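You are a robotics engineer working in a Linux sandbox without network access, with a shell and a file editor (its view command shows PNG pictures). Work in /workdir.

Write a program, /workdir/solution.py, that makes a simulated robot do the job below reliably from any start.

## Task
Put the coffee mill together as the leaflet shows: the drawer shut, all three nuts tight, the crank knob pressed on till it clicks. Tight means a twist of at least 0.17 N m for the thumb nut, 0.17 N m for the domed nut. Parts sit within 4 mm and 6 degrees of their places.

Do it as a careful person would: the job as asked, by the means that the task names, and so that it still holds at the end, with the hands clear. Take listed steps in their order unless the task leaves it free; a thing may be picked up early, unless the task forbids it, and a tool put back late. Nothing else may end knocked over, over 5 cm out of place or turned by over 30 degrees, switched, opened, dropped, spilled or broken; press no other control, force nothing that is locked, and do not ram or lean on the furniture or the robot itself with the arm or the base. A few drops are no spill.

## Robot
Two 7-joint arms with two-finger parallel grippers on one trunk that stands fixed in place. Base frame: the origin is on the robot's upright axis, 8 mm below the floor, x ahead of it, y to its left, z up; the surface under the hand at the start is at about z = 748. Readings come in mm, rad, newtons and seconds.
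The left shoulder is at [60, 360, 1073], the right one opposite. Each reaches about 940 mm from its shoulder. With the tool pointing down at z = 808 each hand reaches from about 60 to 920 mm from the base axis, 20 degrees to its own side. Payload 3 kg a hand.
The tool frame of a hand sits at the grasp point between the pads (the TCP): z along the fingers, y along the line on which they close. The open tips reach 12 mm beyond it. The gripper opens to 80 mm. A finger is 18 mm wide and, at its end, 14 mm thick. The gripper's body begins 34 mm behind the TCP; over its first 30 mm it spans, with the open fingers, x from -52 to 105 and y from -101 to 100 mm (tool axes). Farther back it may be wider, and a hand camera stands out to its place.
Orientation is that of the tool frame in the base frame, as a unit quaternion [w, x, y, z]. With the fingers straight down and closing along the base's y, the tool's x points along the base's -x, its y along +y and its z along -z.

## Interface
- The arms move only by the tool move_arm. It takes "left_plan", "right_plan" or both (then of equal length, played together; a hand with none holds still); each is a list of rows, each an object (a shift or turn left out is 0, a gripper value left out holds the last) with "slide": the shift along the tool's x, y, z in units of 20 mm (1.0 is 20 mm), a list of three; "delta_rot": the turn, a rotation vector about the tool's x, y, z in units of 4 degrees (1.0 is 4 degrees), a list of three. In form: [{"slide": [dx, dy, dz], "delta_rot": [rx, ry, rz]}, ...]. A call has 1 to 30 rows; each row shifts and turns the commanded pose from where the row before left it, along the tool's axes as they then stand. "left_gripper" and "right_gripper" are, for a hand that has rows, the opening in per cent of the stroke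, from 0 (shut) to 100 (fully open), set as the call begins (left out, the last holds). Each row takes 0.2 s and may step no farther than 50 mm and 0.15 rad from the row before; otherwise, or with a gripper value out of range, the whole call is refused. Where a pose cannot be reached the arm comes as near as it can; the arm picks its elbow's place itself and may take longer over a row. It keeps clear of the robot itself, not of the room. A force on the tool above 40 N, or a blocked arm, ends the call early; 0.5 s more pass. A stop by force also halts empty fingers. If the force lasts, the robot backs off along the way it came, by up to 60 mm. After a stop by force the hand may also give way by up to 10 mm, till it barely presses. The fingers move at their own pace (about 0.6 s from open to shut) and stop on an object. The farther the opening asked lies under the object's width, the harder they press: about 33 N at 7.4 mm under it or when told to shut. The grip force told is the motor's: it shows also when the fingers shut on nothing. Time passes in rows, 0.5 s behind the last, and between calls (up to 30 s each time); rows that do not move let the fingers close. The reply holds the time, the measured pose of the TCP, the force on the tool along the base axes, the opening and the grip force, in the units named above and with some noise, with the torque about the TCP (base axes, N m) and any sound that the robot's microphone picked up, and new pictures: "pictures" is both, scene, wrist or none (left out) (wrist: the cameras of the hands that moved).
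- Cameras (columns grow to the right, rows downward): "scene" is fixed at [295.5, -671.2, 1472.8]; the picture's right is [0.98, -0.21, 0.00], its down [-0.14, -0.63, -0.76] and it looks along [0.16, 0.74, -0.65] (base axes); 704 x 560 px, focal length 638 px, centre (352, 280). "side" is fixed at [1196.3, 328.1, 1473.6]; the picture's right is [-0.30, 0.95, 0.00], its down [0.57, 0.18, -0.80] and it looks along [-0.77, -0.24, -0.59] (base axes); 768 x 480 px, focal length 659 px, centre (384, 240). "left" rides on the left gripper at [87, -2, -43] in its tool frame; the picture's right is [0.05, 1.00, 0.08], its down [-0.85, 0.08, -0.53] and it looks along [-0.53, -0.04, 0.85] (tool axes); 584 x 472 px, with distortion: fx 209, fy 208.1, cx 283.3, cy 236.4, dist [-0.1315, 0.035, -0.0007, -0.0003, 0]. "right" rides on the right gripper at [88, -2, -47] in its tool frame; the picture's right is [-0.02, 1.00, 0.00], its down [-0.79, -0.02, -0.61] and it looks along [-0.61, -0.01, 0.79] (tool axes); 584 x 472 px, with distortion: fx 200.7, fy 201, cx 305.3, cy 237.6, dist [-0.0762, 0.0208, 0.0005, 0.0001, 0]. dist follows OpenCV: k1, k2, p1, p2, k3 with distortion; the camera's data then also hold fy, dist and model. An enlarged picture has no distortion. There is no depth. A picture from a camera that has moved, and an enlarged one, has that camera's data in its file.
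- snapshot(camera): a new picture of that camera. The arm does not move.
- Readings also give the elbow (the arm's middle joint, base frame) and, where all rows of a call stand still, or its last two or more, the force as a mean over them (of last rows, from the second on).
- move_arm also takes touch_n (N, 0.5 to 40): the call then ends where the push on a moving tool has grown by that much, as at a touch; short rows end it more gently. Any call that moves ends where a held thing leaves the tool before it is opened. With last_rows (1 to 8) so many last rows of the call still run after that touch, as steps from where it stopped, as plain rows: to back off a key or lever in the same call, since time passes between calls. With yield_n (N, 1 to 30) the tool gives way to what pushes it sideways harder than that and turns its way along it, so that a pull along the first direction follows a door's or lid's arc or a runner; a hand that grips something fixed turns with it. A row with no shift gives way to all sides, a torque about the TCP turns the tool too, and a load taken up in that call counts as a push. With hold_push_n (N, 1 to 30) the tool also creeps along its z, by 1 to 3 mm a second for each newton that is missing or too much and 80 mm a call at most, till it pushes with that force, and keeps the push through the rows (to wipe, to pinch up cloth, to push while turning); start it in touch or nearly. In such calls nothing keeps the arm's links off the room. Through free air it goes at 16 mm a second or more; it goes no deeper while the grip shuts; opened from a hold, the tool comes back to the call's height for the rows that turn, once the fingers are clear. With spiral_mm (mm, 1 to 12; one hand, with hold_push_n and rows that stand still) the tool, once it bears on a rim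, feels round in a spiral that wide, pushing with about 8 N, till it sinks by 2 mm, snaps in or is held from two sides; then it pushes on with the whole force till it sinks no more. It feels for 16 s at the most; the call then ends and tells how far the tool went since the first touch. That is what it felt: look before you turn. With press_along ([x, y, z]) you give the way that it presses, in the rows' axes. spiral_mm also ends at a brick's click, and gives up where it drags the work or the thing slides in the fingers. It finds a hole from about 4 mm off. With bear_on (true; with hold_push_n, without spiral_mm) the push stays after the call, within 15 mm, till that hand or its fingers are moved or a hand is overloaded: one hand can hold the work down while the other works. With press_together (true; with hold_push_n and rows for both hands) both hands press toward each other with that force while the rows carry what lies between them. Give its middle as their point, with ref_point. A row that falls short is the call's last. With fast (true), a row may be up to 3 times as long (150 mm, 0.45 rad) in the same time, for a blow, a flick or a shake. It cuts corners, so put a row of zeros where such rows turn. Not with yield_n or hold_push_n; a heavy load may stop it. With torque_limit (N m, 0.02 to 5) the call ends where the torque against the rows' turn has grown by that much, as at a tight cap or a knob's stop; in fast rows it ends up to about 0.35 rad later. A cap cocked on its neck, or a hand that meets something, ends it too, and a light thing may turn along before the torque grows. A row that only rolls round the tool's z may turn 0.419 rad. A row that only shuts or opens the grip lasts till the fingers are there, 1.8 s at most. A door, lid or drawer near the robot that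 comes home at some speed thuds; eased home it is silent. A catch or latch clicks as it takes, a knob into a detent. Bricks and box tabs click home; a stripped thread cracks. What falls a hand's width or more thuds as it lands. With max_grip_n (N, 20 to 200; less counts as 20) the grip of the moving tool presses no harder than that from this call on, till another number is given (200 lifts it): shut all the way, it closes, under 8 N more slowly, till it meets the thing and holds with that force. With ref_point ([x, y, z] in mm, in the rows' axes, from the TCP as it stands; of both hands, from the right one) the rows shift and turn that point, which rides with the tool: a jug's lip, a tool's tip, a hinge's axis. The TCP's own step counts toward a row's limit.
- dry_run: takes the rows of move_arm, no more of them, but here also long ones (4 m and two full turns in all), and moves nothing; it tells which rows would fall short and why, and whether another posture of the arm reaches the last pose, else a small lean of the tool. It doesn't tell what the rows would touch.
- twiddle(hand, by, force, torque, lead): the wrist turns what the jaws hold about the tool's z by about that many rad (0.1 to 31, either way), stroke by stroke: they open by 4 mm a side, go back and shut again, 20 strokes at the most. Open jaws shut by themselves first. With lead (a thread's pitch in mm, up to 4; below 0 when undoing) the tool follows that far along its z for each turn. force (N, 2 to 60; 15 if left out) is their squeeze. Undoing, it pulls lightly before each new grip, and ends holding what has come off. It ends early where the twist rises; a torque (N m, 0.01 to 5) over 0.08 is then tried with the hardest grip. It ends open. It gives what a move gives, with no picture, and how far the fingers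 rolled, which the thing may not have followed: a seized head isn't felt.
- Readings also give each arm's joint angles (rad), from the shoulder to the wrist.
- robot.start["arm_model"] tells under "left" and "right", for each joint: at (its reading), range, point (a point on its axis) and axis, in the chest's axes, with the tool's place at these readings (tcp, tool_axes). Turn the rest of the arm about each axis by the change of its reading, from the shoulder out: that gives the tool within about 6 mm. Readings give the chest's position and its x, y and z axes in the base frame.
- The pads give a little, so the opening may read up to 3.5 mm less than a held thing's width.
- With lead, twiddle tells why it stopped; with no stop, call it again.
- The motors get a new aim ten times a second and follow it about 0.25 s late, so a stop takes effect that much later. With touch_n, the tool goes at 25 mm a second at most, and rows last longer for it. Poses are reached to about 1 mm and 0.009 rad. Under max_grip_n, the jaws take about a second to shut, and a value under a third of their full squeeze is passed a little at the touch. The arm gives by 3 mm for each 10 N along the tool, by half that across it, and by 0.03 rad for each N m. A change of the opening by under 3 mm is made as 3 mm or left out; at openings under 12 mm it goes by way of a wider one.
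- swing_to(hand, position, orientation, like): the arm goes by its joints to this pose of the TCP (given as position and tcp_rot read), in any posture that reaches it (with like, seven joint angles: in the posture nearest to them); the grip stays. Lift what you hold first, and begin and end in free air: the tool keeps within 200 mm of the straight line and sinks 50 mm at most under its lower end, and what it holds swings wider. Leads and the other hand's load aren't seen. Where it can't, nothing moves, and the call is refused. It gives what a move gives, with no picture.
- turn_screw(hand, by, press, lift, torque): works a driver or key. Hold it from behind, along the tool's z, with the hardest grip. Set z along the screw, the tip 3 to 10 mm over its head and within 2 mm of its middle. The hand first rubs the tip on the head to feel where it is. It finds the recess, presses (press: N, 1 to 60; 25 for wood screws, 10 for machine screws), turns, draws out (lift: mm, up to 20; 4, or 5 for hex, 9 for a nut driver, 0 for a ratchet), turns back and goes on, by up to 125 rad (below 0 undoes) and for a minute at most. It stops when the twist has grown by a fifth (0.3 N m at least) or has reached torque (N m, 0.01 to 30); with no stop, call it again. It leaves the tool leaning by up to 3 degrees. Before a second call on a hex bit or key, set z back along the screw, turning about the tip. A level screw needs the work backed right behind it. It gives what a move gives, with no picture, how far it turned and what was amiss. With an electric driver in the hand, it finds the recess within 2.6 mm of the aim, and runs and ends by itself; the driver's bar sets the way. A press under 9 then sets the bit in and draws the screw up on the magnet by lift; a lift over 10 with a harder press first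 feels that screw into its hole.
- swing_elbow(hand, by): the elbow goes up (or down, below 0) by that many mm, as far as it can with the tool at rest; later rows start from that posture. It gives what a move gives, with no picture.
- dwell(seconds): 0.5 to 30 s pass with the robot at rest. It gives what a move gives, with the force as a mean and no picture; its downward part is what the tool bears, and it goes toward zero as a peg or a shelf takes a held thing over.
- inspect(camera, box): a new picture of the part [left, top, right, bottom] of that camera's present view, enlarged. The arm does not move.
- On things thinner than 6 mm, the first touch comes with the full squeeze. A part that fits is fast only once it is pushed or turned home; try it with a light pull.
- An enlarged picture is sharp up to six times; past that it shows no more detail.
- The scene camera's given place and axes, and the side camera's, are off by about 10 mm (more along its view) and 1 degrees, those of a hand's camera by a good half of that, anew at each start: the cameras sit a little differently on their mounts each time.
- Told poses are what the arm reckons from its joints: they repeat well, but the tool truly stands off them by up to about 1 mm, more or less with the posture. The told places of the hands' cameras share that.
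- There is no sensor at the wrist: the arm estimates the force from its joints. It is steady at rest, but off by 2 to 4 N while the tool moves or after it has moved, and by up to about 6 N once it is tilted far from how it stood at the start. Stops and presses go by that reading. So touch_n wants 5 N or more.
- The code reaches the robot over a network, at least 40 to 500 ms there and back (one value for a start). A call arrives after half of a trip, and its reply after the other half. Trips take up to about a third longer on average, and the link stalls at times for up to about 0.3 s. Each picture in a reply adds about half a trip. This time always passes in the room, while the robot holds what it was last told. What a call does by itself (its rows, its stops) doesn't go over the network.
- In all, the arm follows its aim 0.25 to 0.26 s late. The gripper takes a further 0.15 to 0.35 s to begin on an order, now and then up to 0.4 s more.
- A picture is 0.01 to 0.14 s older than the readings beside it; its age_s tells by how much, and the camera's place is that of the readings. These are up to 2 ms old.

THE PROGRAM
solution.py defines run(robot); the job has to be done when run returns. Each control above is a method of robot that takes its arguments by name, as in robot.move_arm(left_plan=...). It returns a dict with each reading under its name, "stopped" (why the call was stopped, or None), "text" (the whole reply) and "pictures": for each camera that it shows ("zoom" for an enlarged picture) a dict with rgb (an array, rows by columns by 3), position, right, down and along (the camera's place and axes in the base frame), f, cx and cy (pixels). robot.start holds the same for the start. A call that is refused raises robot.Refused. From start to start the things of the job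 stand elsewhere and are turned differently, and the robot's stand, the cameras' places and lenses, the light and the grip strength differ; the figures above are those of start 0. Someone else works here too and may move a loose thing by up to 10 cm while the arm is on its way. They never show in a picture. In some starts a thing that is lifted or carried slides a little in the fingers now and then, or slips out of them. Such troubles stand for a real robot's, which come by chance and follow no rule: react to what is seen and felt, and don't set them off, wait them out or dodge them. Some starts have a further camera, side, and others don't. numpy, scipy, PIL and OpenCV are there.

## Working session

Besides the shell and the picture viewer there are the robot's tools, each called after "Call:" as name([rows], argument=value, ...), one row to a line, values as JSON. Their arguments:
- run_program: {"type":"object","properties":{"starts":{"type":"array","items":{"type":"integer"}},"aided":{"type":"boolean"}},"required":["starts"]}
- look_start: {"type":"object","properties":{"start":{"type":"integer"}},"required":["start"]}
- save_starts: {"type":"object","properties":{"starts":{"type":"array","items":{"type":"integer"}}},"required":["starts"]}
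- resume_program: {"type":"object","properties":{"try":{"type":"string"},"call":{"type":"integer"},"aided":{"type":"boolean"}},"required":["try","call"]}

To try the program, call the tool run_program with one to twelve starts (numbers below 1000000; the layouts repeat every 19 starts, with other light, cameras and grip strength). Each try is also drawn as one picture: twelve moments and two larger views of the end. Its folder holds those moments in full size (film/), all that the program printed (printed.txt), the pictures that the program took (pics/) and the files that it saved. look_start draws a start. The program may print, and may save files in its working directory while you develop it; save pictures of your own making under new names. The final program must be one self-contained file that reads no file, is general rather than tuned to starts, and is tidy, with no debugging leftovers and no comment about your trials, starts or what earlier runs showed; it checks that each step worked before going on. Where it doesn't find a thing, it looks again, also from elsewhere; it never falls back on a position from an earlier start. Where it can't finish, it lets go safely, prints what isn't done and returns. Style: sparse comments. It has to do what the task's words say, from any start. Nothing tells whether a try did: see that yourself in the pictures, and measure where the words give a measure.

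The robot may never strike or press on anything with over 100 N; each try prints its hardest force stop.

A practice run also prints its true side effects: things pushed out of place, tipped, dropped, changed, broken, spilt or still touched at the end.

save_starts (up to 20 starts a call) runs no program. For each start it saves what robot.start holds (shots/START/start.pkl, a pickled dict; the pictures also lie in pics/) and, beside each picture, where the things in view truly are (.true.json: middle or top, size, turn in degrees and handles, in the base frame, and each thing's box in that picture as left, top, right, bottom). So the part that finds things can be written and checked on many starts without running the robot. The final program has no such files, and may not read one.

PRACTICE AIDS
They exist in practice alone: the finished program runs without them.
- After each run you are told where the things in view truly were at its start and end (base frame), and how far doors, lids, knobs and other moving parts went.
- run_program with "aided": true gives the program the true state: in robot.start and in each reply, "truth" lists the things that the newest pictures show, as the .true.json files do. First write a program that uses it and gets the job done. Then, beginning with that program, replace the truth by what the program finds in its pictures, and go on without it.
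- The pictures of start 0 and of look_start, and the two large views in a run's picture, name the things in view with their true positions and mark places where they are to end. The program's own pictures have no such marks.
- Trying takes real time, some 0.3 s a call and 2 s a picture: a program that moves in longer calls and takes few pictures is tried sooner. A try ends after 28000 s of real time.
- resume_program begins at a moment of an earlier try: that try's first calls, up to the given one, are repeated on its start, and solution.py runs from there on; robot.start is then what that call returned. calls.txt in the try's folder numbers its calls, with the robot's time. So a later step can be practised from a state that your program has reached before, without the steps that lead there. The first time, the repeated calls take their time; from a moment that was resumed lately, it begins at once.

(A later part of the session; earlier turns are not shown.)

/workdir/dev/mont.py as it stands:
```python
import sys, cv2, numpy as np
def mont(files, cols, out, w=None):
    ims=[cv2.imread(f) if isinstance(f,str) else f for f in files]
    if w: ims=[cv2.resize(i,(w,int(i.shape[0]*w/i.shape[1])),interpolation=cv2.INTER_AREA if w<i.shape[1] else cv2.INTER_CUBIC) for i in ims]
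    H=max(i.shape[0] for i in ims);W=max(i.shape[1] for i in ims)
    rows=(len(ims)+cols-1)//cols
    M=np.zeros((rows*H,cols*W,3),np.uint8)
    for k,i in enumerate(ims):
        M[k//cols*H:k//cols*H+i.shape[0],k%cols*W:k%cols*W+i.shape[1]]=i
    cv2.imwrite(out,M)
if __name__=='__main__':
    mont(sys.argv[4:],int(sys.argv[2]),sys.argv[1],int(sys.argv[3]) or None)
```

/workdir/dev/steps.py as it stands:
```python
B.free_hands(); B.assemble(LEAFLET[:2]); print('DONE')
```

```bash
cd /workdir && cat src/h_fit.py
```

```text
# ---------------------------------------------------------------- fitting the parts

PITCH, TIGHT, NUT_GRIP, BACKLASH = 1.0, 0.24, 30, 5.0


def likeliest(aims, landings):
    """Where to try next for a hole that has been missed so far; it is less sure along the camera's view."""
    grid = np.mgrid[-3:3.01:0.15, -2.1:2.11:0.15].transpose(1, 2, 0)
    chance = (1 + ((grid / [1.3, 0.9]) ** 2).sum(-1)) ** -2.5
    for points, weight in ((aims, 0.25), (landings, 0.75)):
        for point in points:
            chance *= 1 - weight * np.exp(-(norm(grid - point, axis=-1) / 0.42) ** 4)
    return grid.reshape(-1, 2)[cv2.GaussianBlur(chance, (0, 0), 2).argmax()]


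def ramp(a, b, step):
    """Angles from a to b that begin gently."""
    done = np.cumsum(np.minimum(step / 3 * np.arange(1, 99), step))
    return [*(a + np.sign(b - a) * done[done < abs(b - a)]), b]


class Fitter(Planner):
    def look_past_load(self, arm, points):
        view = arm.look(points)
        view.blockers += [(arm.load.mesh, arm.T @ arm.hold)] if arm.load else []
        return view

    def look_at_mill(self, arm):
        points = np.vstack([t.cloud()[::20] for t in self.mill()])
        return self.look_past_load(arm, points[points[:, 2] > self.table + (90 if self.part('ring').seated else 0)])

    def spin(self, degrees):
        """Turns the model of the spindle and of all that turns with it."""
        axis = self.part('spindle').T
        for thing in self.mill():
            if thing.kind in ('spindle', 'setting ring', 'crank', 'domed nut', 'knob'):
                thing.T = axis @ turn(EZ, degrees) @ inv(axis) @ thing.T

    def sight_host(self, host, views):
        lean = 0.3 if self.part('bridge').seated else 1.0
        prior, reach, step = ([0.5, 0.5, 0.2, 0, 0, 3], 3, 4) if host.kind == 'crank' else ([0, 0, 0.2, lean, lean, 6], 2, 15)
        fits = [self.refit(host, views, prior, reach, host.T @ turn(EZ, step * k)) for k in (0, -1, 1, -2, 2, 3)]
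        host.T = clearly_better(best_fit(fits), fits[0])[0]
        print('  host', ps(inv(self.case.T) @ host.T), apply(inv(self.case.T) @ host.T, [0, 0, 140]), [(round(yaw_of(T)), round(float(q), 2)) for T, q in fits], true('spindle'))  #DEV

    def way_in(self, fitting, way):
        """The part's pose when it has that far still to go, on whatever it is threaded onto."""
        T = self.case.T @ short_of(fitting._replace(seat=self.sized(fitting.seat)), way)
        host = fitting.host and self.part(fitting.host).T
        if fitting.kind == 'lid':
            T = T @ shift(y=np.interp(way, [0, 5.5, 12], [0, -1, 3]))  # past the bridge, then inside the hopper's rim
        elif fitting.host == 'crank':
            T[:2, 3] = apply(host, np.array([CRANK_PIN_X, 0, 20]) * self.scale)[:2]
        elif fitting.host:
            T[:2, 3] = apply(host, [0, 0, T[2, 3] - host[2, 3]])[:2]
        return T @ turn(EZ, wrap(yaw_of(host) - yaw_of(T), 90)) if fitting.kind in ('setting ring', 'crank') else T

    def halts(self, fitting):
        """Where the part may come to rest on its way in; a drawer that is half out droops."""
        ledge = self.on_case(shift(0, -CASE_LEDGE, CASE_FLOOR))
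        return [ledge @ turn(EX, 4 * (fitting.kind == 'drawer' and way > 50)) @ inv(ledge) @ self.way_in(fitting, way)
                for way in np.arange(0, fitting.depth, 4)]

    def line_up(self, arm, fitting, path):
        """Brings the load before its place, and looks how the two stand."""
        depth = fitting.depth * self.scale
        aside = 26 * (fitting.kind in ('bridge', 'crank'))
        before = (lambda: shift(z=4) @ path(depth + 17)) if fitting.kind == 'drawer' else (lambda: path(depth + 10))
        height = max(50, self.table + 190 - before()[2, 3])
        self.travel(arm, arm.drawn_in(shift(z=height) @ before() @ inv(arm.hold) @ shift(y=aside)))
        self.check_hold(arm)
        views = [self.look_at_mill(arm)]
        self.sight_mill(views, 4)
        size = 50 if fitting.kind in ('drawer', 'ring', 'spindle', 'hopper', 'lid') else 18
        near = apply(path(0.0), block(-size, size, -size, size, -5, min(depth, 50) + 5).V)
        views.append(self.look_past_load(arm, near))
        arm.move(before() @ inv(arm.hold) @ shift(y=aside), 12)
        views.append(self.look_past_load(arm, near))
        self.sight_mill(views)
        if fitting.host:
            self.sight_host(self.part(fitting.host), views[1:])
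        self.check_hold(arm)

    def lower(self, arm, fitting, path, pecks=16, lift=3.0):
        """Lowers the load along its path, feeling round where it meets an edge; tells how far it has still to go."""
        across = np.array([unit(np.cross(EZ, arm.T[:3, 1])), unit(arm.T[:3, 1] * [1, 1, 0])])
        depth, offset, twist = fitting.depth * self.scale, np.zeros(2), 0.0
        spread = 2.0 if fitting.slack > 3 else 1.0

        def tool(way):
            return pose(spread * offset @ across) @ path(way) @ turn(EZ, twist) @ inv(arm.hold)

        def left():
            return (arm.T @ arm.hold - path(0.0))[2, 3]

        def aside():
            return across @ (arm.T @ arm.hold - path(left()))[:3, 3] / spread

        above, start = (tool(min(depth + way, left())) for way in (8, 2.5))
        arm.go(between(arm.aim, above, 4) + between(above, start, 2))
        arm.home_in(start, point=arm.hold[:3, 3], tries=2)
        for _ in range(5):
            arm.follow([tool(way) for way in np.arange(left() - 1, fitting.release - 4, -1.5)], touch_n=7)
            edge, aims, landings, drift = left(), [offset], [aside()], np.zeros(2)
            print('  down to', round(edge, 2), aside(), arm.force, now())  #DEV
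            if edge < fitting.release + fitting.slack:
                break
            for peck in range(pecks if edge > depth - 4 else pecks // 2):
                aims.append(likeliest(aims, landings))
                offset, twist = aims[-1] - drift, fitting.play * (0, 1, -1, 2, -2)[peck % 5]
                lifted = shift(z=tool(edge + lift)[2, 3] - arm.aim[2, 3]) @ arm.aim
                down = [tool(edge + way) for way in (lift, 1.5, 0, -1.5, -3)]
                arm.go([lifted, *between(lifted, down[0], 8), *down], rest=0)
                landings.append(aside())
                drift += (aside() - aims[-1]) / (peck + 3)
                print('    peck', round(edge - left(), 2), offset, aside(), twist, arm.force)  #DEV
                if left() < edge - 1.6:
                    break
            else:
                break
        return left()

    def straddle(self, arm, fitting, path):
        """Gets the bridge over the shoulder of the loose spindle by sight, then onto the studs; tells the way left."""
        spindle, shoulder = self.part('spindle'), SPINDLE_SHOULDER * self.scale * EZ
        for _ in range(14):
            left = self.lower(arm, fitting._replace(release=17.5 * self.scale, play=0.0), path, 4)
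            if left < 19.7 * self.scale:
                spindle.T = self.on_case(LEAFLET[2].seat) @ turn(EZ, yaw_of(spindle.T) - yaw_of(self.case.T))
                arm.move(shift(z=1.3) @ arm.T, 2)
                return self.lower(arm, fitting, path, 24, 1.5)
            spindle.T = shift(z=(arm.T @ arm.hold)[2, 3] - apply(spindle.T, shoulder)[2]) @ spindle.T
            arm.move(shift(z=3) @ arm.T, 3)
            view = self.look_past_load(arm, apply(arm.T @ arm.hold, block(-12, 12, -12, 12, 0, 32).V))
            leans = [turn(EX, a) @ turn(EY, b) for a, b, _ in [(0, 0, 0), *circle(1, 0, 6)]]
            spindle.T, quality = best_fit(self.refit(spindle, [view], [0, 0, 0, 2, 2, 2], 2, spindle.T @ lean) for lean in leans)
            print('  in hole', apply(inv(arm.T @ arm.hold) @ spindle.T, shoulder), round(quality, 2), apply(inv(self.case.T) @ spindle.T, shoulder))  #DEV
        return left

    def tip_in(self, arm, fitting, path):
        """Dips one side of the ring into its hole, brings it up to the wall and lowers the other; tells the way left."""
        depth, cloud = fitting.depth * self.scale, self.cloud(arm.load)

        def tool(side, deep, aside, tilt):
            T = path(depth - deep)
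            return pose(T[:3, 3] + aside * side) @ turn(np.cross(EZ, side), tilt) @ pose(R=T) @ inv(arm.hold)

        back = unit(np.cross(arm.T[:3, 1], EZ))
        side = max(back, -back, key=lambda side: min(self.room(arm, tool(side, 2, 1, 7), arm.width, cloud), 3))
        course = [tool(side, *at) for at in ((-5, -1.5, 7), (-0.6, -1.5, 7), (0.3, 1.8, 7), (4, 1.8, 4), (7, 0.5, 0),
                                             (depth + 3, 0.3, 0))]
        arm.go(between(arm.aim, course[0], 3, 0.03))
        arm.home_in(course[0], point=arm.hold[:3, 3], tries=2)
        for _ in range(3):
            rest = [T for A, B in zip(course, course[1:]) for T in between(A, B, 1.2, 0.02)]
            arm.follow([T for T in rest if (T @ arm.hold)[2, 3] < (arm.T @ arm.hold)[2, 3] + 0.3], touch_n=10)
            left = (arm.T @ arm.hold - path(0.0))[2, 3]
            print('  down to', round(left, 2), side @ back, inv(arm.T)[:3, :3] @ (arm.T @ arm.hold - path(left))[:3, 3], arm.force, now())  #DEV
            if left < fitting.slack:
                break
        return left

    def slide_in(self, arm, fitting, path):
        """Enters the drawer by one corner, squares it and slides it in; tells how far it has still to go."""
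        depth, side = fitting.depth * self.scale, np.sign(arm.grip.G[0, 3])
        corner = shift(side * DRAWER_HALF * self.scale, depth)

        def tool(deep, aside, z, askew=0.0):
            lean = turn(EZ, 7 * side * askew) @ turn(EY, 1.5 * side * askew) @ turn(EX, -1 - askew)
            return path(depth - deep) @ corner @ shift(side * aside, 0, z) @ lean @ inv(corner) @ inv(arm.hold)

        def deep():
            return depth + (inv(path(0.0)) @ arm.T @ arm.hold)[1, 3]

        for aside, z in ((1.2, -1.0), (3.0, -2.0), (0.0, 0.0)):
            course = [tool(-3.5, aside - 4, 4, 1), tool(-3.5, aside - 4, z, 1), tool(5, aside - 4, z, 1),
                      tool(6, aside, z, 1), tool(8, aside, z), tool(14, aside / 2, z / 2)]
            arm.go(between(arm.aim, course[0], 3, 0.03))
            arm.home_in(course[0], point=(arm.hold @ corner)[:3, 3], tries=2)
            arm.follow([T for A, B in zip(course, course[1:]) for T in between(A, B, 1.5, 0.015)], touch_n=10)
            self.sight_mill([self.look_at_mill(arm)], 1.5, [shift(y=y) for y in (0, 4, 8, 12)], 5)
            print('  drawer in', round(deep(), 1), arm.force)  #DEV
            if deep() > 9:
                arm.touch(tool(depth - fitting.release * self.scale, 0, 0), 10, 3)
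                return depth - deep()
            arm.move(tool(-7, 0, 0), 3)
            arm.move(tool(-12, 0, 4), 3)
            self.check_hold(arm)
        return depth

    def look_over(self, arm, thing, *starts):
        """Looks at a part from where the hand is and from higher up; tells whether it is near one of the poses."""
        views = [arm.look(thing.corners(20))]
        arm.move(arm.drawn_in(shift(z=55) @ arm.aim), 14)
        views += [arm.look(thing.corners(20)), self.look_at_mill(arm)]
        starts = [inv(self.case.T) @ T for T in (thing.T, *starts)]
        for view in views:
            view.blockers.append(thing.solid)
        self.sight_mill(views, 3)
        if thing.kind == 'knob':
            self.sight_host(self.part('crank'), views)
        for view in views:
            view.blockers.pop()
        prior = [1.5, 1.5, 0.3, 0.2, 0.2, 1] if thing.kind == 'drawer' else [1.5, 1.5, 3, 2, 2, 4]
        fits = [self.refit(thing, views[:2], prior, 3, self.case.T @ T) for T in starts]
        thing.T, quality = best_fit(fits)
        print('  over', thing.kind, ps(inv(self.case.T) @ thing.T), [round(float(q), 2) for _, q in fits], true(thing.kind, self, thing))  #DEV
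        return quality + thing.leeway > MILL_FIT

    def off_seat(self, thing, fitting):
        """How far the part is short of its seat, how far beside its way there, and how much it leans."""
        off = inv(self.way_in(fitting, 0.0)) @ thing.T
        way = (short_of(fitting, 1.0) - fitting.seat)[:3, 3]
        return off[:3, 3] @ way, norm(np.cross(off[:3, 3], way)), angle(off[:3, 2], EZ)

    def in_place(self, thing, fitting):
        short, beside, lean = self.off_seat(thing, fitting)
        loose_fit = fitting.slack > 3
        return (-3 < short < fitting.slack + 0.5 and beside < (8 if fitting.kind == 'drawer' else 3)
                and lean < (12 if loose_fit else 5.5) and all(arm.load is not thing for arm in self.arms))

    def put_on(self, thing, fitting):
        hold = self.fetch(thing, fitting)
        arm, way_round = hold.arm, pose(R=inv(self.on_case(fitting.seat)) @ hold.T)

        def path(way):
            return self.way_in(fitting, way) @ way_round

        self.line_up(arm, fitting, path)
        thing.guesses = [inv(self.case.T) @ T @ way_round for T in self.halts(fitting)]
        ways_in = {'drawer': self.slide_in, 'ring': self.tip_in, 'bridge': self.straddle, 'lid': partial(self.lower, pecks=6)}
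        left, depth = ways_in.get(fitting.kind, self.lower)(arm, fitting, path), fitting.depth * self.scale
        if left > {'lid': 4.0, 'bridge': 15.0}.get(fitting.kind, depth - 2.2):
            arm.go([path(way) @ inv(arm.hold) for way in np.arange(left + 3, max(left, depth) + 16, 3)])
            raise Trouble(f'the {thing.kind} did not go in')
        self.let_go(arm, hold.opening)
        if not self.look_over(arm, thing, *self.case.T @ thing.guesses):
            raise Trouble(f'the {thing.kind} is not where it was let go', thing)
        print(' mounted', thing.kind, np.array(self.off_seat(thing, fitting)), now())  #DEV

    def mount(self, fitting):
        thing = self.next_part(fitting)
        if not self.in_place(thing, fitting):
            if fitting.kind == 'drawer' and not self.roomy:
                self.make_room()
            self.put_on(thing, fitting)
        if not self.in_place(thing, fitting):
            raise Trouble(f'the {thing.kind} is not in its place')
        if fitting.slack < 3 and fitting.kind not in ('spindle', 'crank'):
            self.level(thing)
        thing.seated = True
        return thing

    def level(self, thing):
        seat = self.on_case(next(f.seat for f in LEAFLET if f.kind == thing.kind))
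        thing.T = shift(*thing.T[:2, 3], seat[2, 3]) @ turn(EZ, yaw_of(thing.T))

    def slide_home(self, arm, drawer, fitting):
        """Lifts the drawer level by its knob, so that it passes under the bar in the case, and slides it home."""
        knob, hold, site = self.sized(pose(DRAWER_KNOB)), inv(arm.T) @ drawer.T, self.case.T

        def tool(way):
            lift = np.interp(way, [0, 40], [1, 3])
            return self.way_in(fitting, way) @ knob @ shift(z=lift) @ turn(EX, -lift / 2) @ inv(knob) @ inv(hold)

        way = self.off_seat(drawer, fitting)[0]
        arm.go(between(arm.aim, tool(way + 2), 1.5, 0.02))
        if way > 46:
            stopped = arm.touch(tool(42), 10, 2)
            self.sight_mill([self.look_at_mill(arm)], 1.5, [shift(y=y) for y in (0, 4, 8, 12)], 5)
            if stopped or self.case.T is not site:
                return
        arm.touch(tool(-3.5), 12, 2)
        print('  pushed', ps(inv(tool(0)) @ arm.T), arm.force)  #DEV

    def shut(self, drawer, fitting):
        arms = self.pushers(self.case.T, self.cloud(drawer, self.case), 1)
        if not arms:
            self.make_room()
            raise Trouble('there was no room to push the drawer')
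        arm, width, drawer.seated = arms[0], WAISTS['drawer'][0][3] * self.scale, False
        self.travel(arm, shift(z=38) @ self.on_case(short_of(fitting, 66) @ AT_DRAWER_KNOB), width + 12)
        views = [self.look_at_mill(arm), arm.look(apply(self.case.T, block(-50, 50, -170, -50, 0, 60).V))]
        self.sight_mill(views[:1], 4)
        drawer.T, quality = best_fit(self.refit(drawer, views[1:], [1, 2, 2, 2, 0.3, 1.5], 3, T, T) for T in self.halts(fitting))
        print('  drawer at', ps(inv(self.case.T) @ drawer.T), round(quality, 2), true('drawer', self, drawer))  #DEV
        T = drawer.T @ self.sized(AT_DRAWER_KNOB)
        course = between(arm.aim, shift(z=22) @ T, 5) + between(shift(z=22) @ T, T, 3)
        if quality + self.case.leeway < MILL_FIT or not arm.follow(course, touch_n=10):
            raise Trouble('the hand did not get to the knob of the drawer', self.case)
        arm.home_in(T, tries=2)
        arm.fingers(0)
        print('  knob width', arm.width)  #DEV
        if abs(arm.width - width) < 3:
            self.slide_home(arm, drawer, fitting)
        arm.fingers(width + 9)
        arm.move(pose(35 * EZ - 15 * self.case.T[:3, 1]) @ arm.T, 6)
        if not self.look_over(arm, drawer, *self.halts(fitting)) or self.off_seat(drawer, fitting)[0] > 2.2:
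            raise Trouble('the drawer is not shut')
        drawer.seated = self.closed = True

    def come_over(self, arm, thing, yaw, opening):
        """Brings the hand over a part of the mill and finds just where it is."""
        top = apply(thing.T, [0, 0, thing.mesh.V[:, 2].max() + TIP])
        self.travel(arm, tool_pose(top + 75 * EZ, yaw), 45)
        views = [self.look_at_mill(arm), arm.look(thing.corners(16))]
        self.sight_mill(views[:1], 4)
        top = apply(thing.T, [0, 0, thing.mesh.V[:, 2].max() + TIP])
        arm.move(tool_pose(top + 16 * EZ, yaw), 14)
        views.append(arm.look(thing.corners(16)))
        self.sight_mill(views)
        fits = [self.refit(thing, views[1:], [1, 1, 2, 1, 1, 0], 2, shift(z=z) @ thing.T) for z in (0, -3, -6, 3)]
        thing.T, quality = clearly_better(best_fit(fits), fits[0])
        print('  come over', ps(inv(self.case.T) @ thing.T), round(quality, 2))  #DEV
        if quality + self.case.leeway < MILL_FIT:
            raise Trouble(f'the {thing.kind} is not where it was', self.case)
        arm.fingers(opening)

    def handiest(self, thing, lift):
        """The arm that stands most easily over a part."""
        p = thing.middle + lift * EZ
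        return min(self.arms, key=lambda arm: arm.strain(tool_pose(p, arm.easy_yaw(p))) + arm.miss(pose(p))[0] / 500)

    def screw(self, arm, nut, fitting, first, last):
        """Runs the nut down in strokes between two yaws; tells whether it then stands the twist that makes it tight."""
        seat, height = self.way_in(fitting, 0.0)[:3, 3], max(self.off_seat(nut, fitting)[0], 0)
        grip = self.grips[nut.kind][0]

        def tool(yaw):
            return tool_pose(seat + (max(height - 0.6, 0) + grip.G[2, 3]) * EZ, yaw)

        def stroke(end, step, **limit):
            arm.follow([arm.aim, *map(tool, ramp(first, end, step))], rest=0, grip=0, max_grip_n=NUT_GRIP, **limit)
            held, stopped, yaw = arm.width, arm.stopped, first + wrap(lean_and_yaw(arm.aim)[1] - first + 160) - 160
            print('   stroke', round(first - yaw), round(height, 1), arm.width, arm.force, arm.torque[2], bool(stopped))  #DEV
            if abs(held - grip.width) > 3.5 or stopped and 'torque' not in stopped:
                raise Trouble(f'the fingers lost the {nut.kind}')
            arm.go([arm.aim, *map(tool, ramp(yaw, first, 23.5))], rest=0, grip=grip.width + 7)
            return bool(stopped)

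        if arm.touch(tool(first), 10, 3) and arm.miss(tool(first))[0] > 2:
            raise Trouble(f'the fingers met something by the {nut.kind}')
        arm.home_in(tool(first), tries=2)
        while height > -0.4:
            stroke(last, 23.5)
            height -= PITCH * (first - last) / 360
        for _ in range(int(900 / (first - last))):
            if all(stroke(first - 60, 6, torque_limit=TIGHT) for _ in range(2)):
                stroke(first - 30, 6)
                return True
            stroke(last, 23.5)
        return False

    def tighten(self, nut, fitting):
        opening = self.grips[nut.kind][0].width + 7
        if nut.kind == 'thumb nut':
            arm, sweep = self.handiest(nut, 100), 130
            yaw = arm.easy_yaw(nut.middle)
        else:
            teams = list(self.teams(self.case.T, yaw_of(self.part('crank').T)))
            if not teams:
                raise Trouble('found no way to hold the crank')
            (_, arm, yaw), sweep = min(teams, key=lambda team: team[0]), 40
        self.come_over(arm, nut, yaw, opening)
        other = self.other(arm)
        if fitting.host:
            self.fly(other, shift(z=30) @ self.post(self.case.T, yaw, 80), 0)
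            other.move(self.post(self.case.T, yaw, 30), 12)
            other.move(self.post(self.case.T, yaw), 6)
            print('  post', other.miss(self.post(self.case.T, yaw)), other.force)  #DEV
        above = arm.aim
        try:
            arm.move(tool_pose(above[:3, 3], yaw + sweep))
            tight = self.screw(arm, nut, fitting, yaw + sweep, yaw - sweep)
        finally:
            arm.fingers(opening)
            lifted = pose(above[:3, 3], arm.aim)
            arm.go(between(arm.aim, lifted, 8) + arm.arc(lifted, above, 8))
            if fitting.host:
                other.move(self.post(self.case.T, yaw - 5, 30), 6)
                other.move(shift(z=30) @ self.post(self.case.T, yaw, 80), 12)
                self.fly(other, self.berth(other, nut.middle))
                self.spin(yaw + 13 - yaw_of(self.part('crank').T))
                self.level(self.part('crank'))
        before, nut.T = nut.T, self.way_in(fitting, 0.0)
        if not self.look_over(arm, nut, before, shift(z=3) @ nut.T) or self.off_seat(nut, fitting)[0] > 1.5 or not tight:
            raise Trouble(f'the {nut.kind} is not tight')

    def sight_crank(self, arm):
        crank, axis = self.part('crank'), self.part('spindle').T
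        view = arm.look(apply(self.case.T, circle(100 * self.scale, 185 * self.scale)))
        prior = [0.4, 0.4, 0.3, 0, 0, 5]
        T, quality = self.refit(crank, [view], prior, 8)
        if quality < SURE_FIT:
            starts = (axis @ turn(EZ, yaw) @ inv(axis) @ crank.T for yaw in range(0, 360, 6))
            T, quality = best_fit(fit(crank.mesh, T, [view], prior, 5, [self.part('domed nut').solid]) for T in starts)
        self.spin(yaw_of(T) - yaw_of(crank.T))
        print('  crank', ps(inv(self.case.T) @ T), round(quality, 2), true('crank'), true('spindle'), true('setting ring'), true('case'))  #DEV

    def point_crank(self):
        """Turns the crank, by the tight domed nut, the way that the leaflet shows."""
        nut, grip = self.part('domed nut'), self.grips['domed nut'][0]
        arm = self.handiest(nut, 110)
        for within in (1.0, 1.0, 1.2, 1.5, 1.8, 3.0):
            p, yaw = apply(nut.T, grip.G[:3, 3]), arm.easy_yaw(nut.middle)
            self.travel(arm, tool_pose(p + 105 * EZ, yaw), 45)
            self.sight_crank(arm)
            self.sight_mill([self.look_at_mill(arm)], 3)
            error = wrap(yaw_of(self.case.T) + BACKLASH / 5 - yaw_of(self.part('crank').T))
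            if abs(error) < within:
                return
            self.come_over(arm, nut, yaw - error / 2, grip.width + 7)
            p = apply(nut.T, grip.G[:3, 3])
            arm.touch(tool_pose(p, yaw - error / 2), 10, 3)
            arm.go([arm.aim] + [tool_pose(p, yaw + error * k) for k in -np.cos(np.linspace(0, np.pi, int(abs(error) / 5) + 4)) / 2],
                   rest=3, grip=0, max_grip_n=NUT_GRIP)
            arm.fingers(grip.width + 7)
            self.spin(error)
            arm.move(shift(z=35) @ arm.aim, 8)
        raise Trouble('the crank does not point the way of the leaflet')

    def press(self, knob, fitting):
        arm = self.handiest(knob, 100)
        yaw = arm.easy_yaw(knob.middle)
        self.come_over(arm, knob, yaw, 0)
        seat = self.way_in(fitting, 0.0)
        home = tool_pose(apply(seat, [0, 0, knob.mesh.V[:, 2].max() + TIP]), yaw)
        arm.home_in(shift(z=self.off_seat(knob, fitting)[0] + 4) @ home, tries=2)
        for force in (14, 22, 31):
            arm.touch(shift(z=-20) @ home, force)
            clicked = 'snap' in arm.text or 'click' in arm.text
            print('  pressed', force, (arm.T - home)[:3, 3], arm.force)  #DEV
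            if clicked:
                break
        arm.move(shift(z=30) @ home, 6)
        before, knob.T = knob.T, seat
        if not self.look_over(arm, knob, before) or self.off_seat(knob, fitting)[0] > (2.5 if clicked else 1.0):
            raise Trouble('the knob has not clicked on')
```

```bash
cd /workdir && cat dev/ctx.sh; cat dev/tr.sh; dev/tr.sh 046 | cut -c1-220; dev/ctx.sh 046 101 "near the other" 14 4 260
```

```text
#!/bin/bash
# ctx.sh run start pattern before after [width]
grep -v "^  mill.* 0\.[5-9][0-9]*$\|bias\|elbow\|^== saved\|times; it has\|torque grew\|^    peck" /workdir/runs/$1_start$2/log.txt | grep -m${7:-1} -B$4 -A$5 "$3" | cut -c1-${6:-170}
#!/bin/bash
# troubles of a run
for d in /workdir/runs/$1_start*; do echo "=== ${d##*start}"; grep -h "trying again\|TROUBLE\|FAILED\|DONE\|^## " $d/log.txt | sed 's/; trying again//; s/the \(left\|right\) arm stopped: stopped in row [0-9]* ([a-z]* hand): the held thing left.*/SLIP/; s/!! TROUBLE//; s/mount>put_on>//' | cut -c1-130 | awk '{if ($0 ~ /^ t=/) print; else if ($0 ~ /^(DONE|FAILED|## )/) print; else printf "%s", $0}'; done
=== 100
the drawer is not where it was t=231 n=126 fit_part>fetch>take 
the knob is not where it was t=1605 n=809 fit_part>fetch>take 
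DONE t=1725 n=884
=== 101
the setting ring lies otherwise than it seemed to t=985 n=533 fit_part>fetch>take 
the fingers met something by the domed nut t=1182 n=658 fit_part 
DONE t=1510 n=845
=== 102
DONE t=1585 n=787
=== 103
the views of the case do not agree t=71 n=63 survey>measure_up>calibrate 
DONE t=1586 n=864
=== 104
SLIP t=198 n=103 fit_part>fetch>carry>take>move>go 
SLIP t=933 n=501 fit_part>line_up>travel>fly>go 
the crank is not where it was t=1224 n=664 fit_part>fetch>take 
SLIP t=1545 n=842 fit_part>line_up>travel>fly>go 
DONE t=1656 n=921
=== 105
DONE t=1556 n=731
=== 106
DONE t=1373 n=778
=== 95
the thumb nut is not where it was t=681 n=384 fit_part>fetch>take 
DONE t=1434 n=807
=== 96
SLIP t=464 n=263 fit_part>line_up>travel>fly>go 
SLIP t=495 n=288 fit_part>line_up>travel>fly>go 
SLIP t=1045 n=592 fit_part>line_up>travel>fly>go 
DONE t=1451 n=835
=== 97
the sleeve is not where it was t=882 n=496 fit_part>fetch>take 
DONE t=1406 n=813
=== 98
SLIP t=196 n=106 fit_part>fetch>carry>travel>fly>go 
the ring is not where it was t=374 n=193 fit_part>fetch>take 
SLIP t=407 n=217 fit_part>line_up>travel>fly>go 
SLIP t=1226 n=697 fit_part>line_up>travel>fly>go 
DONE t=1550 n=891
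=== 99
SLIP t=684 n=354 fit_part>line_up>travel>fly>go 
SLIP t=996 n=514 fit_part>line_up>travel>fly>go 
the knob is not where it was t=1562 n=825 fit_part>fetch>take 
SLIP t=1598 n=850 fit_part>line_up>travel>fly>go 
the knob is not where it was t=1621 n=866 fit_part>fetch>carry>take 
the knob is not where it was t=1640 n=881 fit_part>fetch>carry>take 
the knob is not where it was t=1658 n=896 fit_part>fetch>carry>take 
the knob is not where it was t=1677 n=911 fit_part>fetch>carry>take 
DONE t=1800 n=991
  set down [-0.44 -0.37  0.78] yaw 0.3 tilt 0.1
take domed nut right 1.0 lean 0 open 14 t=1108 n=610
  see domed nut [ 708.15 -201.04  731.71] yaw 60.8 tilt 0.0 0.65 -0.39
  see domed nut [ 708.1  -200.73  731.72] yaw 62.1 tilt 0.0 0.63 -0.36
  width 21.0 21.9 29.4 z 0.4
  inhand [ 0.41  0.39 -0.07] yaw 0.0 tilt 0.2 0.64 21.0 vs grip [0.2  0.01 0.08] yaw 0.1 tilt 0.4
  host [ 0.    0.   56.21] yaw -90.9 tilt 0.3 [  0.75   0.1  196.21] [(-60, 0.53), (-75, 0.49), (-57, 0.53), (-88, 0.44), (-28, 0.44), (-13, 0.41)] 
  inhand [-0.02 -0.33 -0.13] yaw 0.2 tilt 0.1 0.64 21.0 vs grip [ 0.23 -0.33  0.21] yaw -0.1 tilt 0.4
  down to 5.31 [-0.23 -0.14] [ 0.4 -1.3  0.9] t=1139 n=633
  over domed nut [  0.54   0.11 197.39] yaw 90.8 tilt 0.7 [0.65, 0.34, 0.65, 0.65] 
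 mounted domed nut [6.94 0.17 0.72] t=1144 n=639
  come over [ -0.11  -0.   196.46] yaw 90.8 tilt 0.2 0.71
   > 1162.5 right right hand out of reach, approached as far as the arm can: row 1
  post (np.float64(0.7170868172232009), np.float64(0.21692276245742123)) [ 2.2 -2.5  1.1]
   > 1170.1 left stopped in row 4 (left hand): the arm was blocked (arm near the other arm); the commanded pose is now the measured one
   > 1182.2 right right hand out of reach, approached as far as the arm can: row 1
fit_part>tighten>screw
the fingers met something by the domed nut; trying again
!! TROUBLE t=1182 n=658 fit_part 
```

```bash
cd /workdir && cat dev/trace.py dev/exp2.py; cat dev/off.py | head -60
```

```text
import pickle, os, time
TR = dict(n=0, truth={}, pics=[], draw=True)
np.set_printoptions(precision=2, suppress=True, linewidth=200)
def draw(view, solids, others=(), gam=0.6, cols=((255, 0, 0), (0, 200, 0), (255, 0, 255), (0, 0, 255)), im=None):
    if im is None: im = np.ascontiguousarray((255 * (view.rgb[..., ::-1] / 255.) ** gam).astype(np.uint8))
    for i, (m, T) in enumerate(solids):
        P, _ = outline(m, T, view, list(others) + view.blockers, spacing=4, most=2000)
        for u in view.project(apply(T, P)): cv2.circle(im, tuple((u * 16).round().astype(int)), 9, cols[i % len(cols)], -1, cv2.LINE_AA, 4)
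    return im
def trace_fit(mesh, T0, T, views, others, q):
    if not TR['draw']: return
    os.makedirs('fit', exist_ok=True)
    for v in views[-1:]:
        im = np.ascontiguousarray(draw(v, [(mesh, T)], others)[::-1, ::-1]); TR['n'] += 1
        cv2.putText(im, f"{TR['n']} q{q:.2f} {T[:3,3]-T0[:3,3]} {np.degrees(rotvec(T[:3,:3]@T0[:3,:3].T))}", (4, 16), 0, .5, (0, 0, 255), 1, cv2.LINE_AA)
        cv2.imwrite(f"fit/{getattr(TR.get('robot'),'n',0):04d}_{TR['n']%100:02d}.jpg", im)
def now(): return f"t={TR.get('t',0):.0f} n={getattr(TR.get('robot'),'n',0)}"
def trace_reply(arm, r):
    TR['t'] = r['t']
    extra = [l for l in r['text'].split('\n') if l and not l.startswith(('left_', 'right_', 'chest', 't:', 'truth', 'stops so far', 'left joints allow', 'right joints allow')) and 'changed by as much as was asked' not in l]
    if extra: print('   >', r['t'], arm.side, ' | '.join(extra)[:400])
def trace_picture(arm, r):
    for t in r.get('truth') or []: TR['truth'].setdefault(t['name'], []).append(t)
    TR['last'] = r.get('truth')
def ps(T): return f"{T[:3,3]} yaw {yaw_of(T):.1f} tilt {angle(T[:3,2],EZ):.1f}"

import traceback, json, io
class Counted:
    def __init__(s,r,n=0): s.r=r; s.n=n; s.start=r.start; s.Refused=r.Refused; TR['robot']=s
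    def __getattr__(s,k):
        f=getattr(s.r,k)
        def g(**a):
            s.n+=1; return f(**a)
        return g
def save(B,tag=''):
    ix=lambda t: None if t is None else B.things.index(t)
    if isinstance(tag,tuple): tag=(tag[0],ix(tag[1]))
    pickle.dump(dict(things=[(t.kind,None if t.kind in B.meshes else (t.mesh.V,t.mesh.F),t.T,t.seated) for t in B.things],table=B.table,scale=B.scale,ground=B.ground,roomy=B.roomy,
      at=[(a.told,a.q,a.elbow,a.width) for a in B.arms],arms=[dict(drift=a.drift,offset=a.offset,mount=a.mount,hold=a.hold,bias=a.bias,lens=a.lens,bracket=a.bracket,load=ix(a.load),grip=a.load and next((k for k,g in enumerate(B.grips[a.load.kind]) if g is a.grip),tuple(a.grip))) for a in B.arms],
      middle=B.middle,model=B.robot.start['arm_model'],n=B.robot.n,tag=tag),open(f'state_{B.robot.n}.pkl','wb'))
    print('== saved',B.robot.n,tag,now())
def load(cls,robot,path):
    S=pickle.load(open(path,'rb')); robot.start['arm_model']=S['model']; robot.n=S['n']
    robot.start['pictures']={k:a['lens'] for k,a in zip(('left','right'),S['arms'])}
    B=cls(robot); B.table=S['table']; B.set_scale(S['scale']); B.ground=S['ground']; B.roomy=S.get('roomy',True); B.middle=S['middle']
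    for k,m,T,se in S['things']:
        t=Thing(k,B.meshes[k] if m is None else Mesh(*m),T); t.seated=se; B.things.append(t)
    B.case=B.part('case'); B.closed=B.part('drawer').seated and S['tag']!=(14,B.things.index(B.part('drawer')))
    for a,d in zip(B.arms,S['arms']):
        a.__dict__.update(d); a.aim=a.T
        if a.load is not None: a.load=B.things[a.load]; a.grip=Grip(*a.grip) if isinstance(a.grip,tuple) else B.grips[a.load.kind][a.grip]
    return B,S['tag']
NAME={'case':'mill case','drawer':'grounds drawer','ring':'burr ring','spindle':'burr spindle','hopper':'bean hopper','bridge':'bridge bar','lid':'half lid','sleeve':'spacer sleeve','crank':'crank arm','knob':'crank knob'}
def true(k,B=None,thing=None):
    L=[t for t in TR.get('last') or [] if t['name']==NAME.get(k,k)]
    if not L: return ''
    if thing is None: return f"T:{k[:3]} yaw {L[0]['yaw']:.0f}"
    t=min(L,key=lambda t:norm(t['centre']-thing.middle)); return f"T: d{t['centre']-thing.middle} yaw {wrap(t['yaw']-yaw_of(B.case.T)):.0f} tilt {t['tilt']}"
def on_trouble(B,e):
    tb=traceback.extract_tb(e.__traceback__); print('!! TROUBLE',now(),'>'.join(f.name for f in tb[1:]),'' if isinstance(e,Trouble) else f'BUG {e!r} line {tb[-1].lineno}')
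    TR['troubles']=TR.get('troubles',0)+1
    if B.ground is not None: save(B,(14-len(B.mill())+1,None))
    if TR['troubles']>=TR.get('most',6): raise SystemError('too many troubles')
def run(robot):
    global print
    import builtins; LOG=open('log.txt','w'); print=lambda *a: builtins.print(*a,file=LOG,flush=True)
    robot=Counted(robot); C={}; exec(CONFIG,C); TR['most']=C.get('MOST',6); TR['draw']=C.get('DRAW',True)
    try:
        if robot.start['t']>0: B,tag=load(Job,robot,'/workdir/runs/'+C['RES']+'.pkl')
        else:
            B=Job(robot); TR['draw']=False; B.insist(B.survey); tag='survey'; save(B,tag); TR['draw']=C.get('DRAW',True)
        if tag=='survey' and C.get('EXEC'): tag=(14,None)
        if tag=='survey': B.insist(B.make_room); tag=(14,None); save(B,tag)
        undone=LEAFLET[14-tag[0]:C.get('UPTO',14)]
        if tag[1] is not None:
            real=B.mount
            def once(f): B.mount=real; return B.things[tag[1]]
            B.mount=once
        if C.get('EXEC'): exec(open('/workdir/dev/steps.py').read(),{**globals(),**locals()})
        else: B.assemble(undone); B.withdraw(); print('DONE',now())
    except (Exception) as e: print('FAILED',now(),traceback.format_exc()[-900:])
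import glob,pickle,sys
for f in sorted(glob.glob('/workdir/src/*.py'))+['/workdir/dev/trace.py','/workdir/dev/exp2.py']: exec(compile(open(f).read(),f,'exec'))
TR['draw']=False
sys.path.insert(0,'/workdir/dev')
from mont import mont
class Fake:
    Refused=KeyError
    def __init__(s,n): s.start=pickle.load(open(f'/workdir/shots/{n}/start.pkl','rb'))
import json
def pic(f):
    d=json.load(open(f.rsplit('.',1)[0]+'.json')); d['rgb']=cv2.imread(f.rsplit('.',1)[0]+'.png')[...,::-1].copy(); return d
M0=pickle.load(open('/workdir/dev/case0.pkl','rb'))[2]
def shapefit(build,par,T,views,reaches,free=None,pprior=(1,1,.01,.01,.01,1),sprior=1.5,vprior=.1,others=()):
    names=[n for n in par if free is None or n in free]; ns=len(names); nv=len(views)
    x=np.zeros(6+ns+3*nv); prior=np.r_[pprior,[sprior]*ns,[vprior]*3*nv]; T0=[v.T for v in views]
    def state(x):
        p=dict(par)
        for n,d in zip(names,x[6:]): p[n]=par[n]+d
        for i,v in enumerate(views): v.T=pose(x[6+ns+3*i:9+ns+3*i])@T0[i]
        return p,nudge(T,x[:6])
    for reach in reaches:
        p,Tn=state(x); ms=[Match(build(**p),Tn,v,[*others,*v.blockers],reach) for v in views]
        def place(x):
            p,Tn=state(x); V=build(**p).V
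            return [a.across(a.view.project(apply(Tn,V[a.source[0][:,0]]*(1-a.source[1])+V[a.source[0][:,1]]*a.source[1]))) for a in ms]
        x=settle(ms,place,x,prior,[reach/2,reach/3.5])
    q=[round(float(a.pull(b,1.2)[1].mean()),2) for a,b in zip(ms,place(x))]
    p,Tn=state(x); print({k:round(float(v),2) for k,v in p.items()},ps(Tn),q)
    return p,Tn
def show(views,solids,cols=3,w=520,others=()): mont([np.ascontiguousarray(draw(v,solids,others)[::-1,::-1]) for v in views],cols,'/workdir/v/a.png',w)
def survey(s):
    d=sorted(glob.glob(f'/workdir/runs/*_start{s}/survey.pkl'))[-1]; LOG,TRU,start=pickle.load(open(d,'rb'))
    fs=sorted(glob.glob(d.replace('survey.pkl','pics/*zoom.png'))); assert len(fs)==len(LOG)
    class R: pass
    r=R(); r.start=start
    T={(t['name'],tuple(t['centre'])):t for l in TRU.values() for t in l}
    return r,[(*l,pic(f)) for l,f in zip(LOG,fs)],list(T.values())
ALL=[*range(19),25]

KIND={'mill case':'case','grounds drawer':'drawer','burr ring':'ring','burr spindle':'spindle','bean hopper':'hopper','bridge bar':'bridge','half lid':'lid','spacer sleeve':'sleeve','crank arm':'crank','crank knob':'knob','parts rest':'rest','spindle holder':'holder'}
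def truths(s,TRU):
    import layouts
    out=[]
    for t in TRU+sum((layouts.things(k) for k in (s,s%19,s%19+19)),[]):
        k='leaflet' if 'leaf' in t['name'] else KIND.get(t['name'],t['name'])
        if not any(o['kind']==k and norm(np.subtract(o['centre'],t['centre'])[:2])<12 for o in out): out.append({**t,'kind':k})
    return out
def staged(s,cls=None,cal=True):
    r,L,TRU=survey(s); B=(cls or Survey)(r); AR={a.side:a for a in B.arms}
    if cal:
        T,sc,E=pickle.load(open(f'/workdir/dev/cal_{s}.pkl','rb')); B.set_scale(sc); B.case=Thing('case',B.meshes['case'],T); B.things=[B.case]; B.table=T[2,3]
        for a,e in zip(B.arms,E): a.drift,a.offset,a.mount=e
    V=[(l[0],AR[l[1]],AR[l[1]].view(l[4],l[2],l[3])) for l in L]; S=[v for v in V if v[0]=='scan']
    return B,V,[(S[k][1],[v[2] for v in S[k:k+6]]) for k in range(0,len(S),6)],truths(s,TRU)
def world(s,cls):
    r=Fake(s); B=cls(r)
    T,sc,E=pickle.load(open(f'/workdir/dev/cal_{s}.pkl','rb')); B.set_scale(sc); B.table=T[2,3]
    B.things=[Thing(k,B.meshes[k] if m is None else Mesh(*m),T) for k,m,T in pickle.load(open(f'/workdir/dev/world_{s}.pkl','rb'))]; B.case=B.things[0]
    return B
def topview(B,title='',k=.36,extra=()):
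```

```bash
cd /workdir && sed -n 60,200p dev/off.py; ls runs/046_start101 | head -50; grep -n "out of reach" runs/04[0-6]_start*/log.txt | cut -c1-170 | head -40; grep -c . runs/046_start101/calls.txt; sed -n 640,660p runs/046_start101/calls.txt | cut -c1-250
```

```text
def topview(B,title='',k=.36,extra=()):
    im=np.full((int(780*k),int(1250*k),3),255,np.uint8); px=lambda P:np.c_[(730-P[:,1])*k,(1000-P[:,0])*k].astype(np.int32)
    for a in B.arms:
        for r in (400,700): cv2.circle(im,tuple(px(a.shoulder[None])[0].tolist()),int(r*k),(230,230,230))
    for t in B.things:
        cv2.polylines(im,[cv2.convexHull(px(apply(t.T,t.mesh.V)))],True,(0,0,0)); cv2.putText(im,t.kind[:2],tuple((px(t.middle[None])[0]+[-7,3]).tolist()),0,.35,(255,0,0))
    cv2.polylines(im,[px(apply(B.case.T,oblong(-48,48,-195,-66,0)))],True,(0,0,255))
    for P,c in extra: cv2.polylines(im,[px(P)],True,c)
    cv2.putText(im,title,(5,16),0,.5,(0,0,200),1); cv2.rectangle(im,(0,0),im.shape[1::-1],0)
    return im
def state(path,cls=None):
    s=int(path.split('start')[1].split('/')[0]); r=Fake(s%19); B,tag=load(cls or Job,Counted(r),'/workdir/runs/'+path+'.pkl'); B.dir='/workdir/runs/'+path.split('/')[0]
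    calls=[int(l.split()[0]) for l in open(B.dir+'/calls.txt') if 'inspect' in l]; B.pics=dict(zip(calls,sorted(glob.glob(B.dir+'/pics/*zoom.png'),key=lambda f:int(os.path.basename(f).split('_')[0]))))
    return B
def viewat(B,n,side,width):
    a=B.arms[side=='right']; p=pic(B.pics[n]); return a.view(p,camera_pose(p)@inv(a.bracket),width)
calls.txt
film
film.png
fit
log.txt
pics
printed.txt
solution.py
state_115.pkl
state_146.pkl
state_163.pkl
state_192.pkl
state_220.pkl
state_250.pkl
state_283.pkl
state_309.pkl
state_352.pkl
state_378.pkl
state_420.pkl
state_449.pkl
state_477.pkl
state_513.pkl
state_533.pkl
state_565.pkl
state_592.pkl
state_639.pkl
state_658.pkl
state_679.pkl
state_71.pkl
state_796.pkl
state_825.pkl
state_843.pkl
runs/043_start79/log.txt:1:   > 17.1 left left hand out of reach, approached as far as the arm can: row 1
runs/043_start79/log.txt:12:   > 34.4 left left hand out of reach, approached as far as the arm can: row 1
runs/043_start79/log.txt:14:   > 76.0 left left hand out of reach, approached as far as the arm can: row 1
runs/043_start79/log.txt:56:   > 251.7 left left hand out of reach, approached as far as the arm can: row 1
runs/043_start79/log.txt:72:   > 357.5 left left hand out of reach, approached as far as the arm can: row 1
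runs/043_start79/log.txt:95:   > 462.4 right right hand out of reach, approached as far as the arm can: row 1
runs/043_start79/log.txt:135:   > 628.0 left left hand out of reach, approached as far as the arm can: row 1
runs/043_start79/log.txt:278:   > 1231.5 right right hand out of reach, approached as far as the arm can: row 1
runs/043_start79/log.txt:326:   > 1410.6 right right hand out of reach, approached as far as the arm can: row 1
runs/043_start79/log.txt:399:   > 1704.9 left left hand out of reach, approached as far as the arm can: row 1
runs/043_start79/log.txt:414:   > 1774.7 left left hand out of reach, approached as far as the arm can: row 1
runs/043_start79/log.txt:449:   > 1885.0 right right hand out of reach, approached as far as the arm can: row 1
runs/043_start83/log.txt:28:   > 114.0 left left hand out of reach, approached as far as the arm can: row 1
runs/043_start83/log.txt:224:   > 883.5 left left hand out of reach, approached as far as the arm can: row 1
runs/043_start83/log.txt:278:   > 1029.8 left left hand out of reach, approached as far as the arm can: row 1
runs/043_start83/log.txt:358:   > 1320.3 right right hand out of reach, approached as far as the arm can: row 1
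runs/043_start84/log.txt:46:   > 240.2 right right hand out of reach, approached as far as the arm can: row 1
runs/043_start84/log.txt:51:   > 257.0 left left hand out of reach, approached as far as the arm can: row 1
runs/043_start84/log.txt:66:   > 316.8 right right hand out of reach, approached as far as the arm can: row 1
runs/043_start84/log.txt:321:   > 1344.8 right right hand out of reach, approached as far as the arm can: row 1
runs/043_start84/log.txt:377:   > 1596.4 left left hand out of reach, approached as far as the arm can: row 1
runs/043_start85/log.txt:10:   > 40.2 left left hand out of reach, approached as far as the arm can: row 1
runs/043_start85/log.txt:45:   > 182.5 left left hand out of reach, approached as far as the arm can: row 1
runs/043_start85/log.txt:77:   > 327.2 left left hand out of reach, approached as far as the arm can: row 1
runs/043_start85/log.txt:117:   > 481.2 right right hand out of reach, approached as far as the arm can: row 1
runs/043_start85/log.txt:119:   > 492.1 left left hand out of reach, approached as far as the arm can: row 1
runs/043_start85/log.txt:212:   > 827.0 right right hand out of reach, approached as far as the arm can: row 1
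runs/043_start85/log.txt:330:   > 1173.4 left left hand out of reach, approached as far as the arm can: row 1
runs/043_start85/log.txt:349:   > 1225.2 left left hand out of reach, approached as far as the arm can: row 1
runs/043_start85/log.txt:398:   > 1424.6 right right hand out of reach, approached as far as the arm can: row 1
runs/043_start85/log.txt:422:   > 1466.9 right right hand out of reach, approached as far as the arm can: row 1
runs/043_start87/log.txt:30:   > 103.3 left left hand out of reach, approached as far as the arm can: row 1
runs/043_start87/log.txt:133:   > 516.0 left left hand out of reach, approached as far as the arm can: row 1
runs/043_start87/log.txt:278:   > 1020.4 left left hand out of reach, approached as far as the arm can: row 1
runs/043_start87/log.txt:368:   > 1305.8 right right hand out of reach, approached as far as the arm can: row 1
runs/043_start87/log.txt:403:   > 1458.9 right right hand out of reach, approached as far as the arm can: row 1
runs/043_start87/log.txt:431:   > 1533.8 right right hand out of reach, approached as far as the arm can: row 1
runs/043_start91/log.txt:35:   > 152.5 left left hand out of reach, approached as far as the arm can: row 1
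runs/043_start91/log.txt:147:   > 598.2 right right hand out of reach, approached as far as the arm can: row 1
runs/043_start91/log.txt:244:   > 1035.2 left left hand out of reach, approached as far as the arm can: row 1
845
640 1149.4 s move_arm
641 1153.9 s move_arm
642 1154.0 s inspect
643 1154.1 s inspect
644 1156.0 s move_arm
645 1156.1 s inspect
646 1158.1 s move_arm
647 1161.7 s move_arm
648 1162.5 s swing_elbow
649 1164.3 s move_arm
650 1166.8 s move_arm
651 1168.8 s move_arm
652 1170.1 s move_arm
653 1171.1 s move_arm
654 1173.3 s move_arm
655 1175.3 s move_arm
656 1177.3 s move_arm
657 1180.8 s move_arm
658 1182.2 s swing_elbow
659 1183.2 s move_arm
660 1185.6 s move_arm
```

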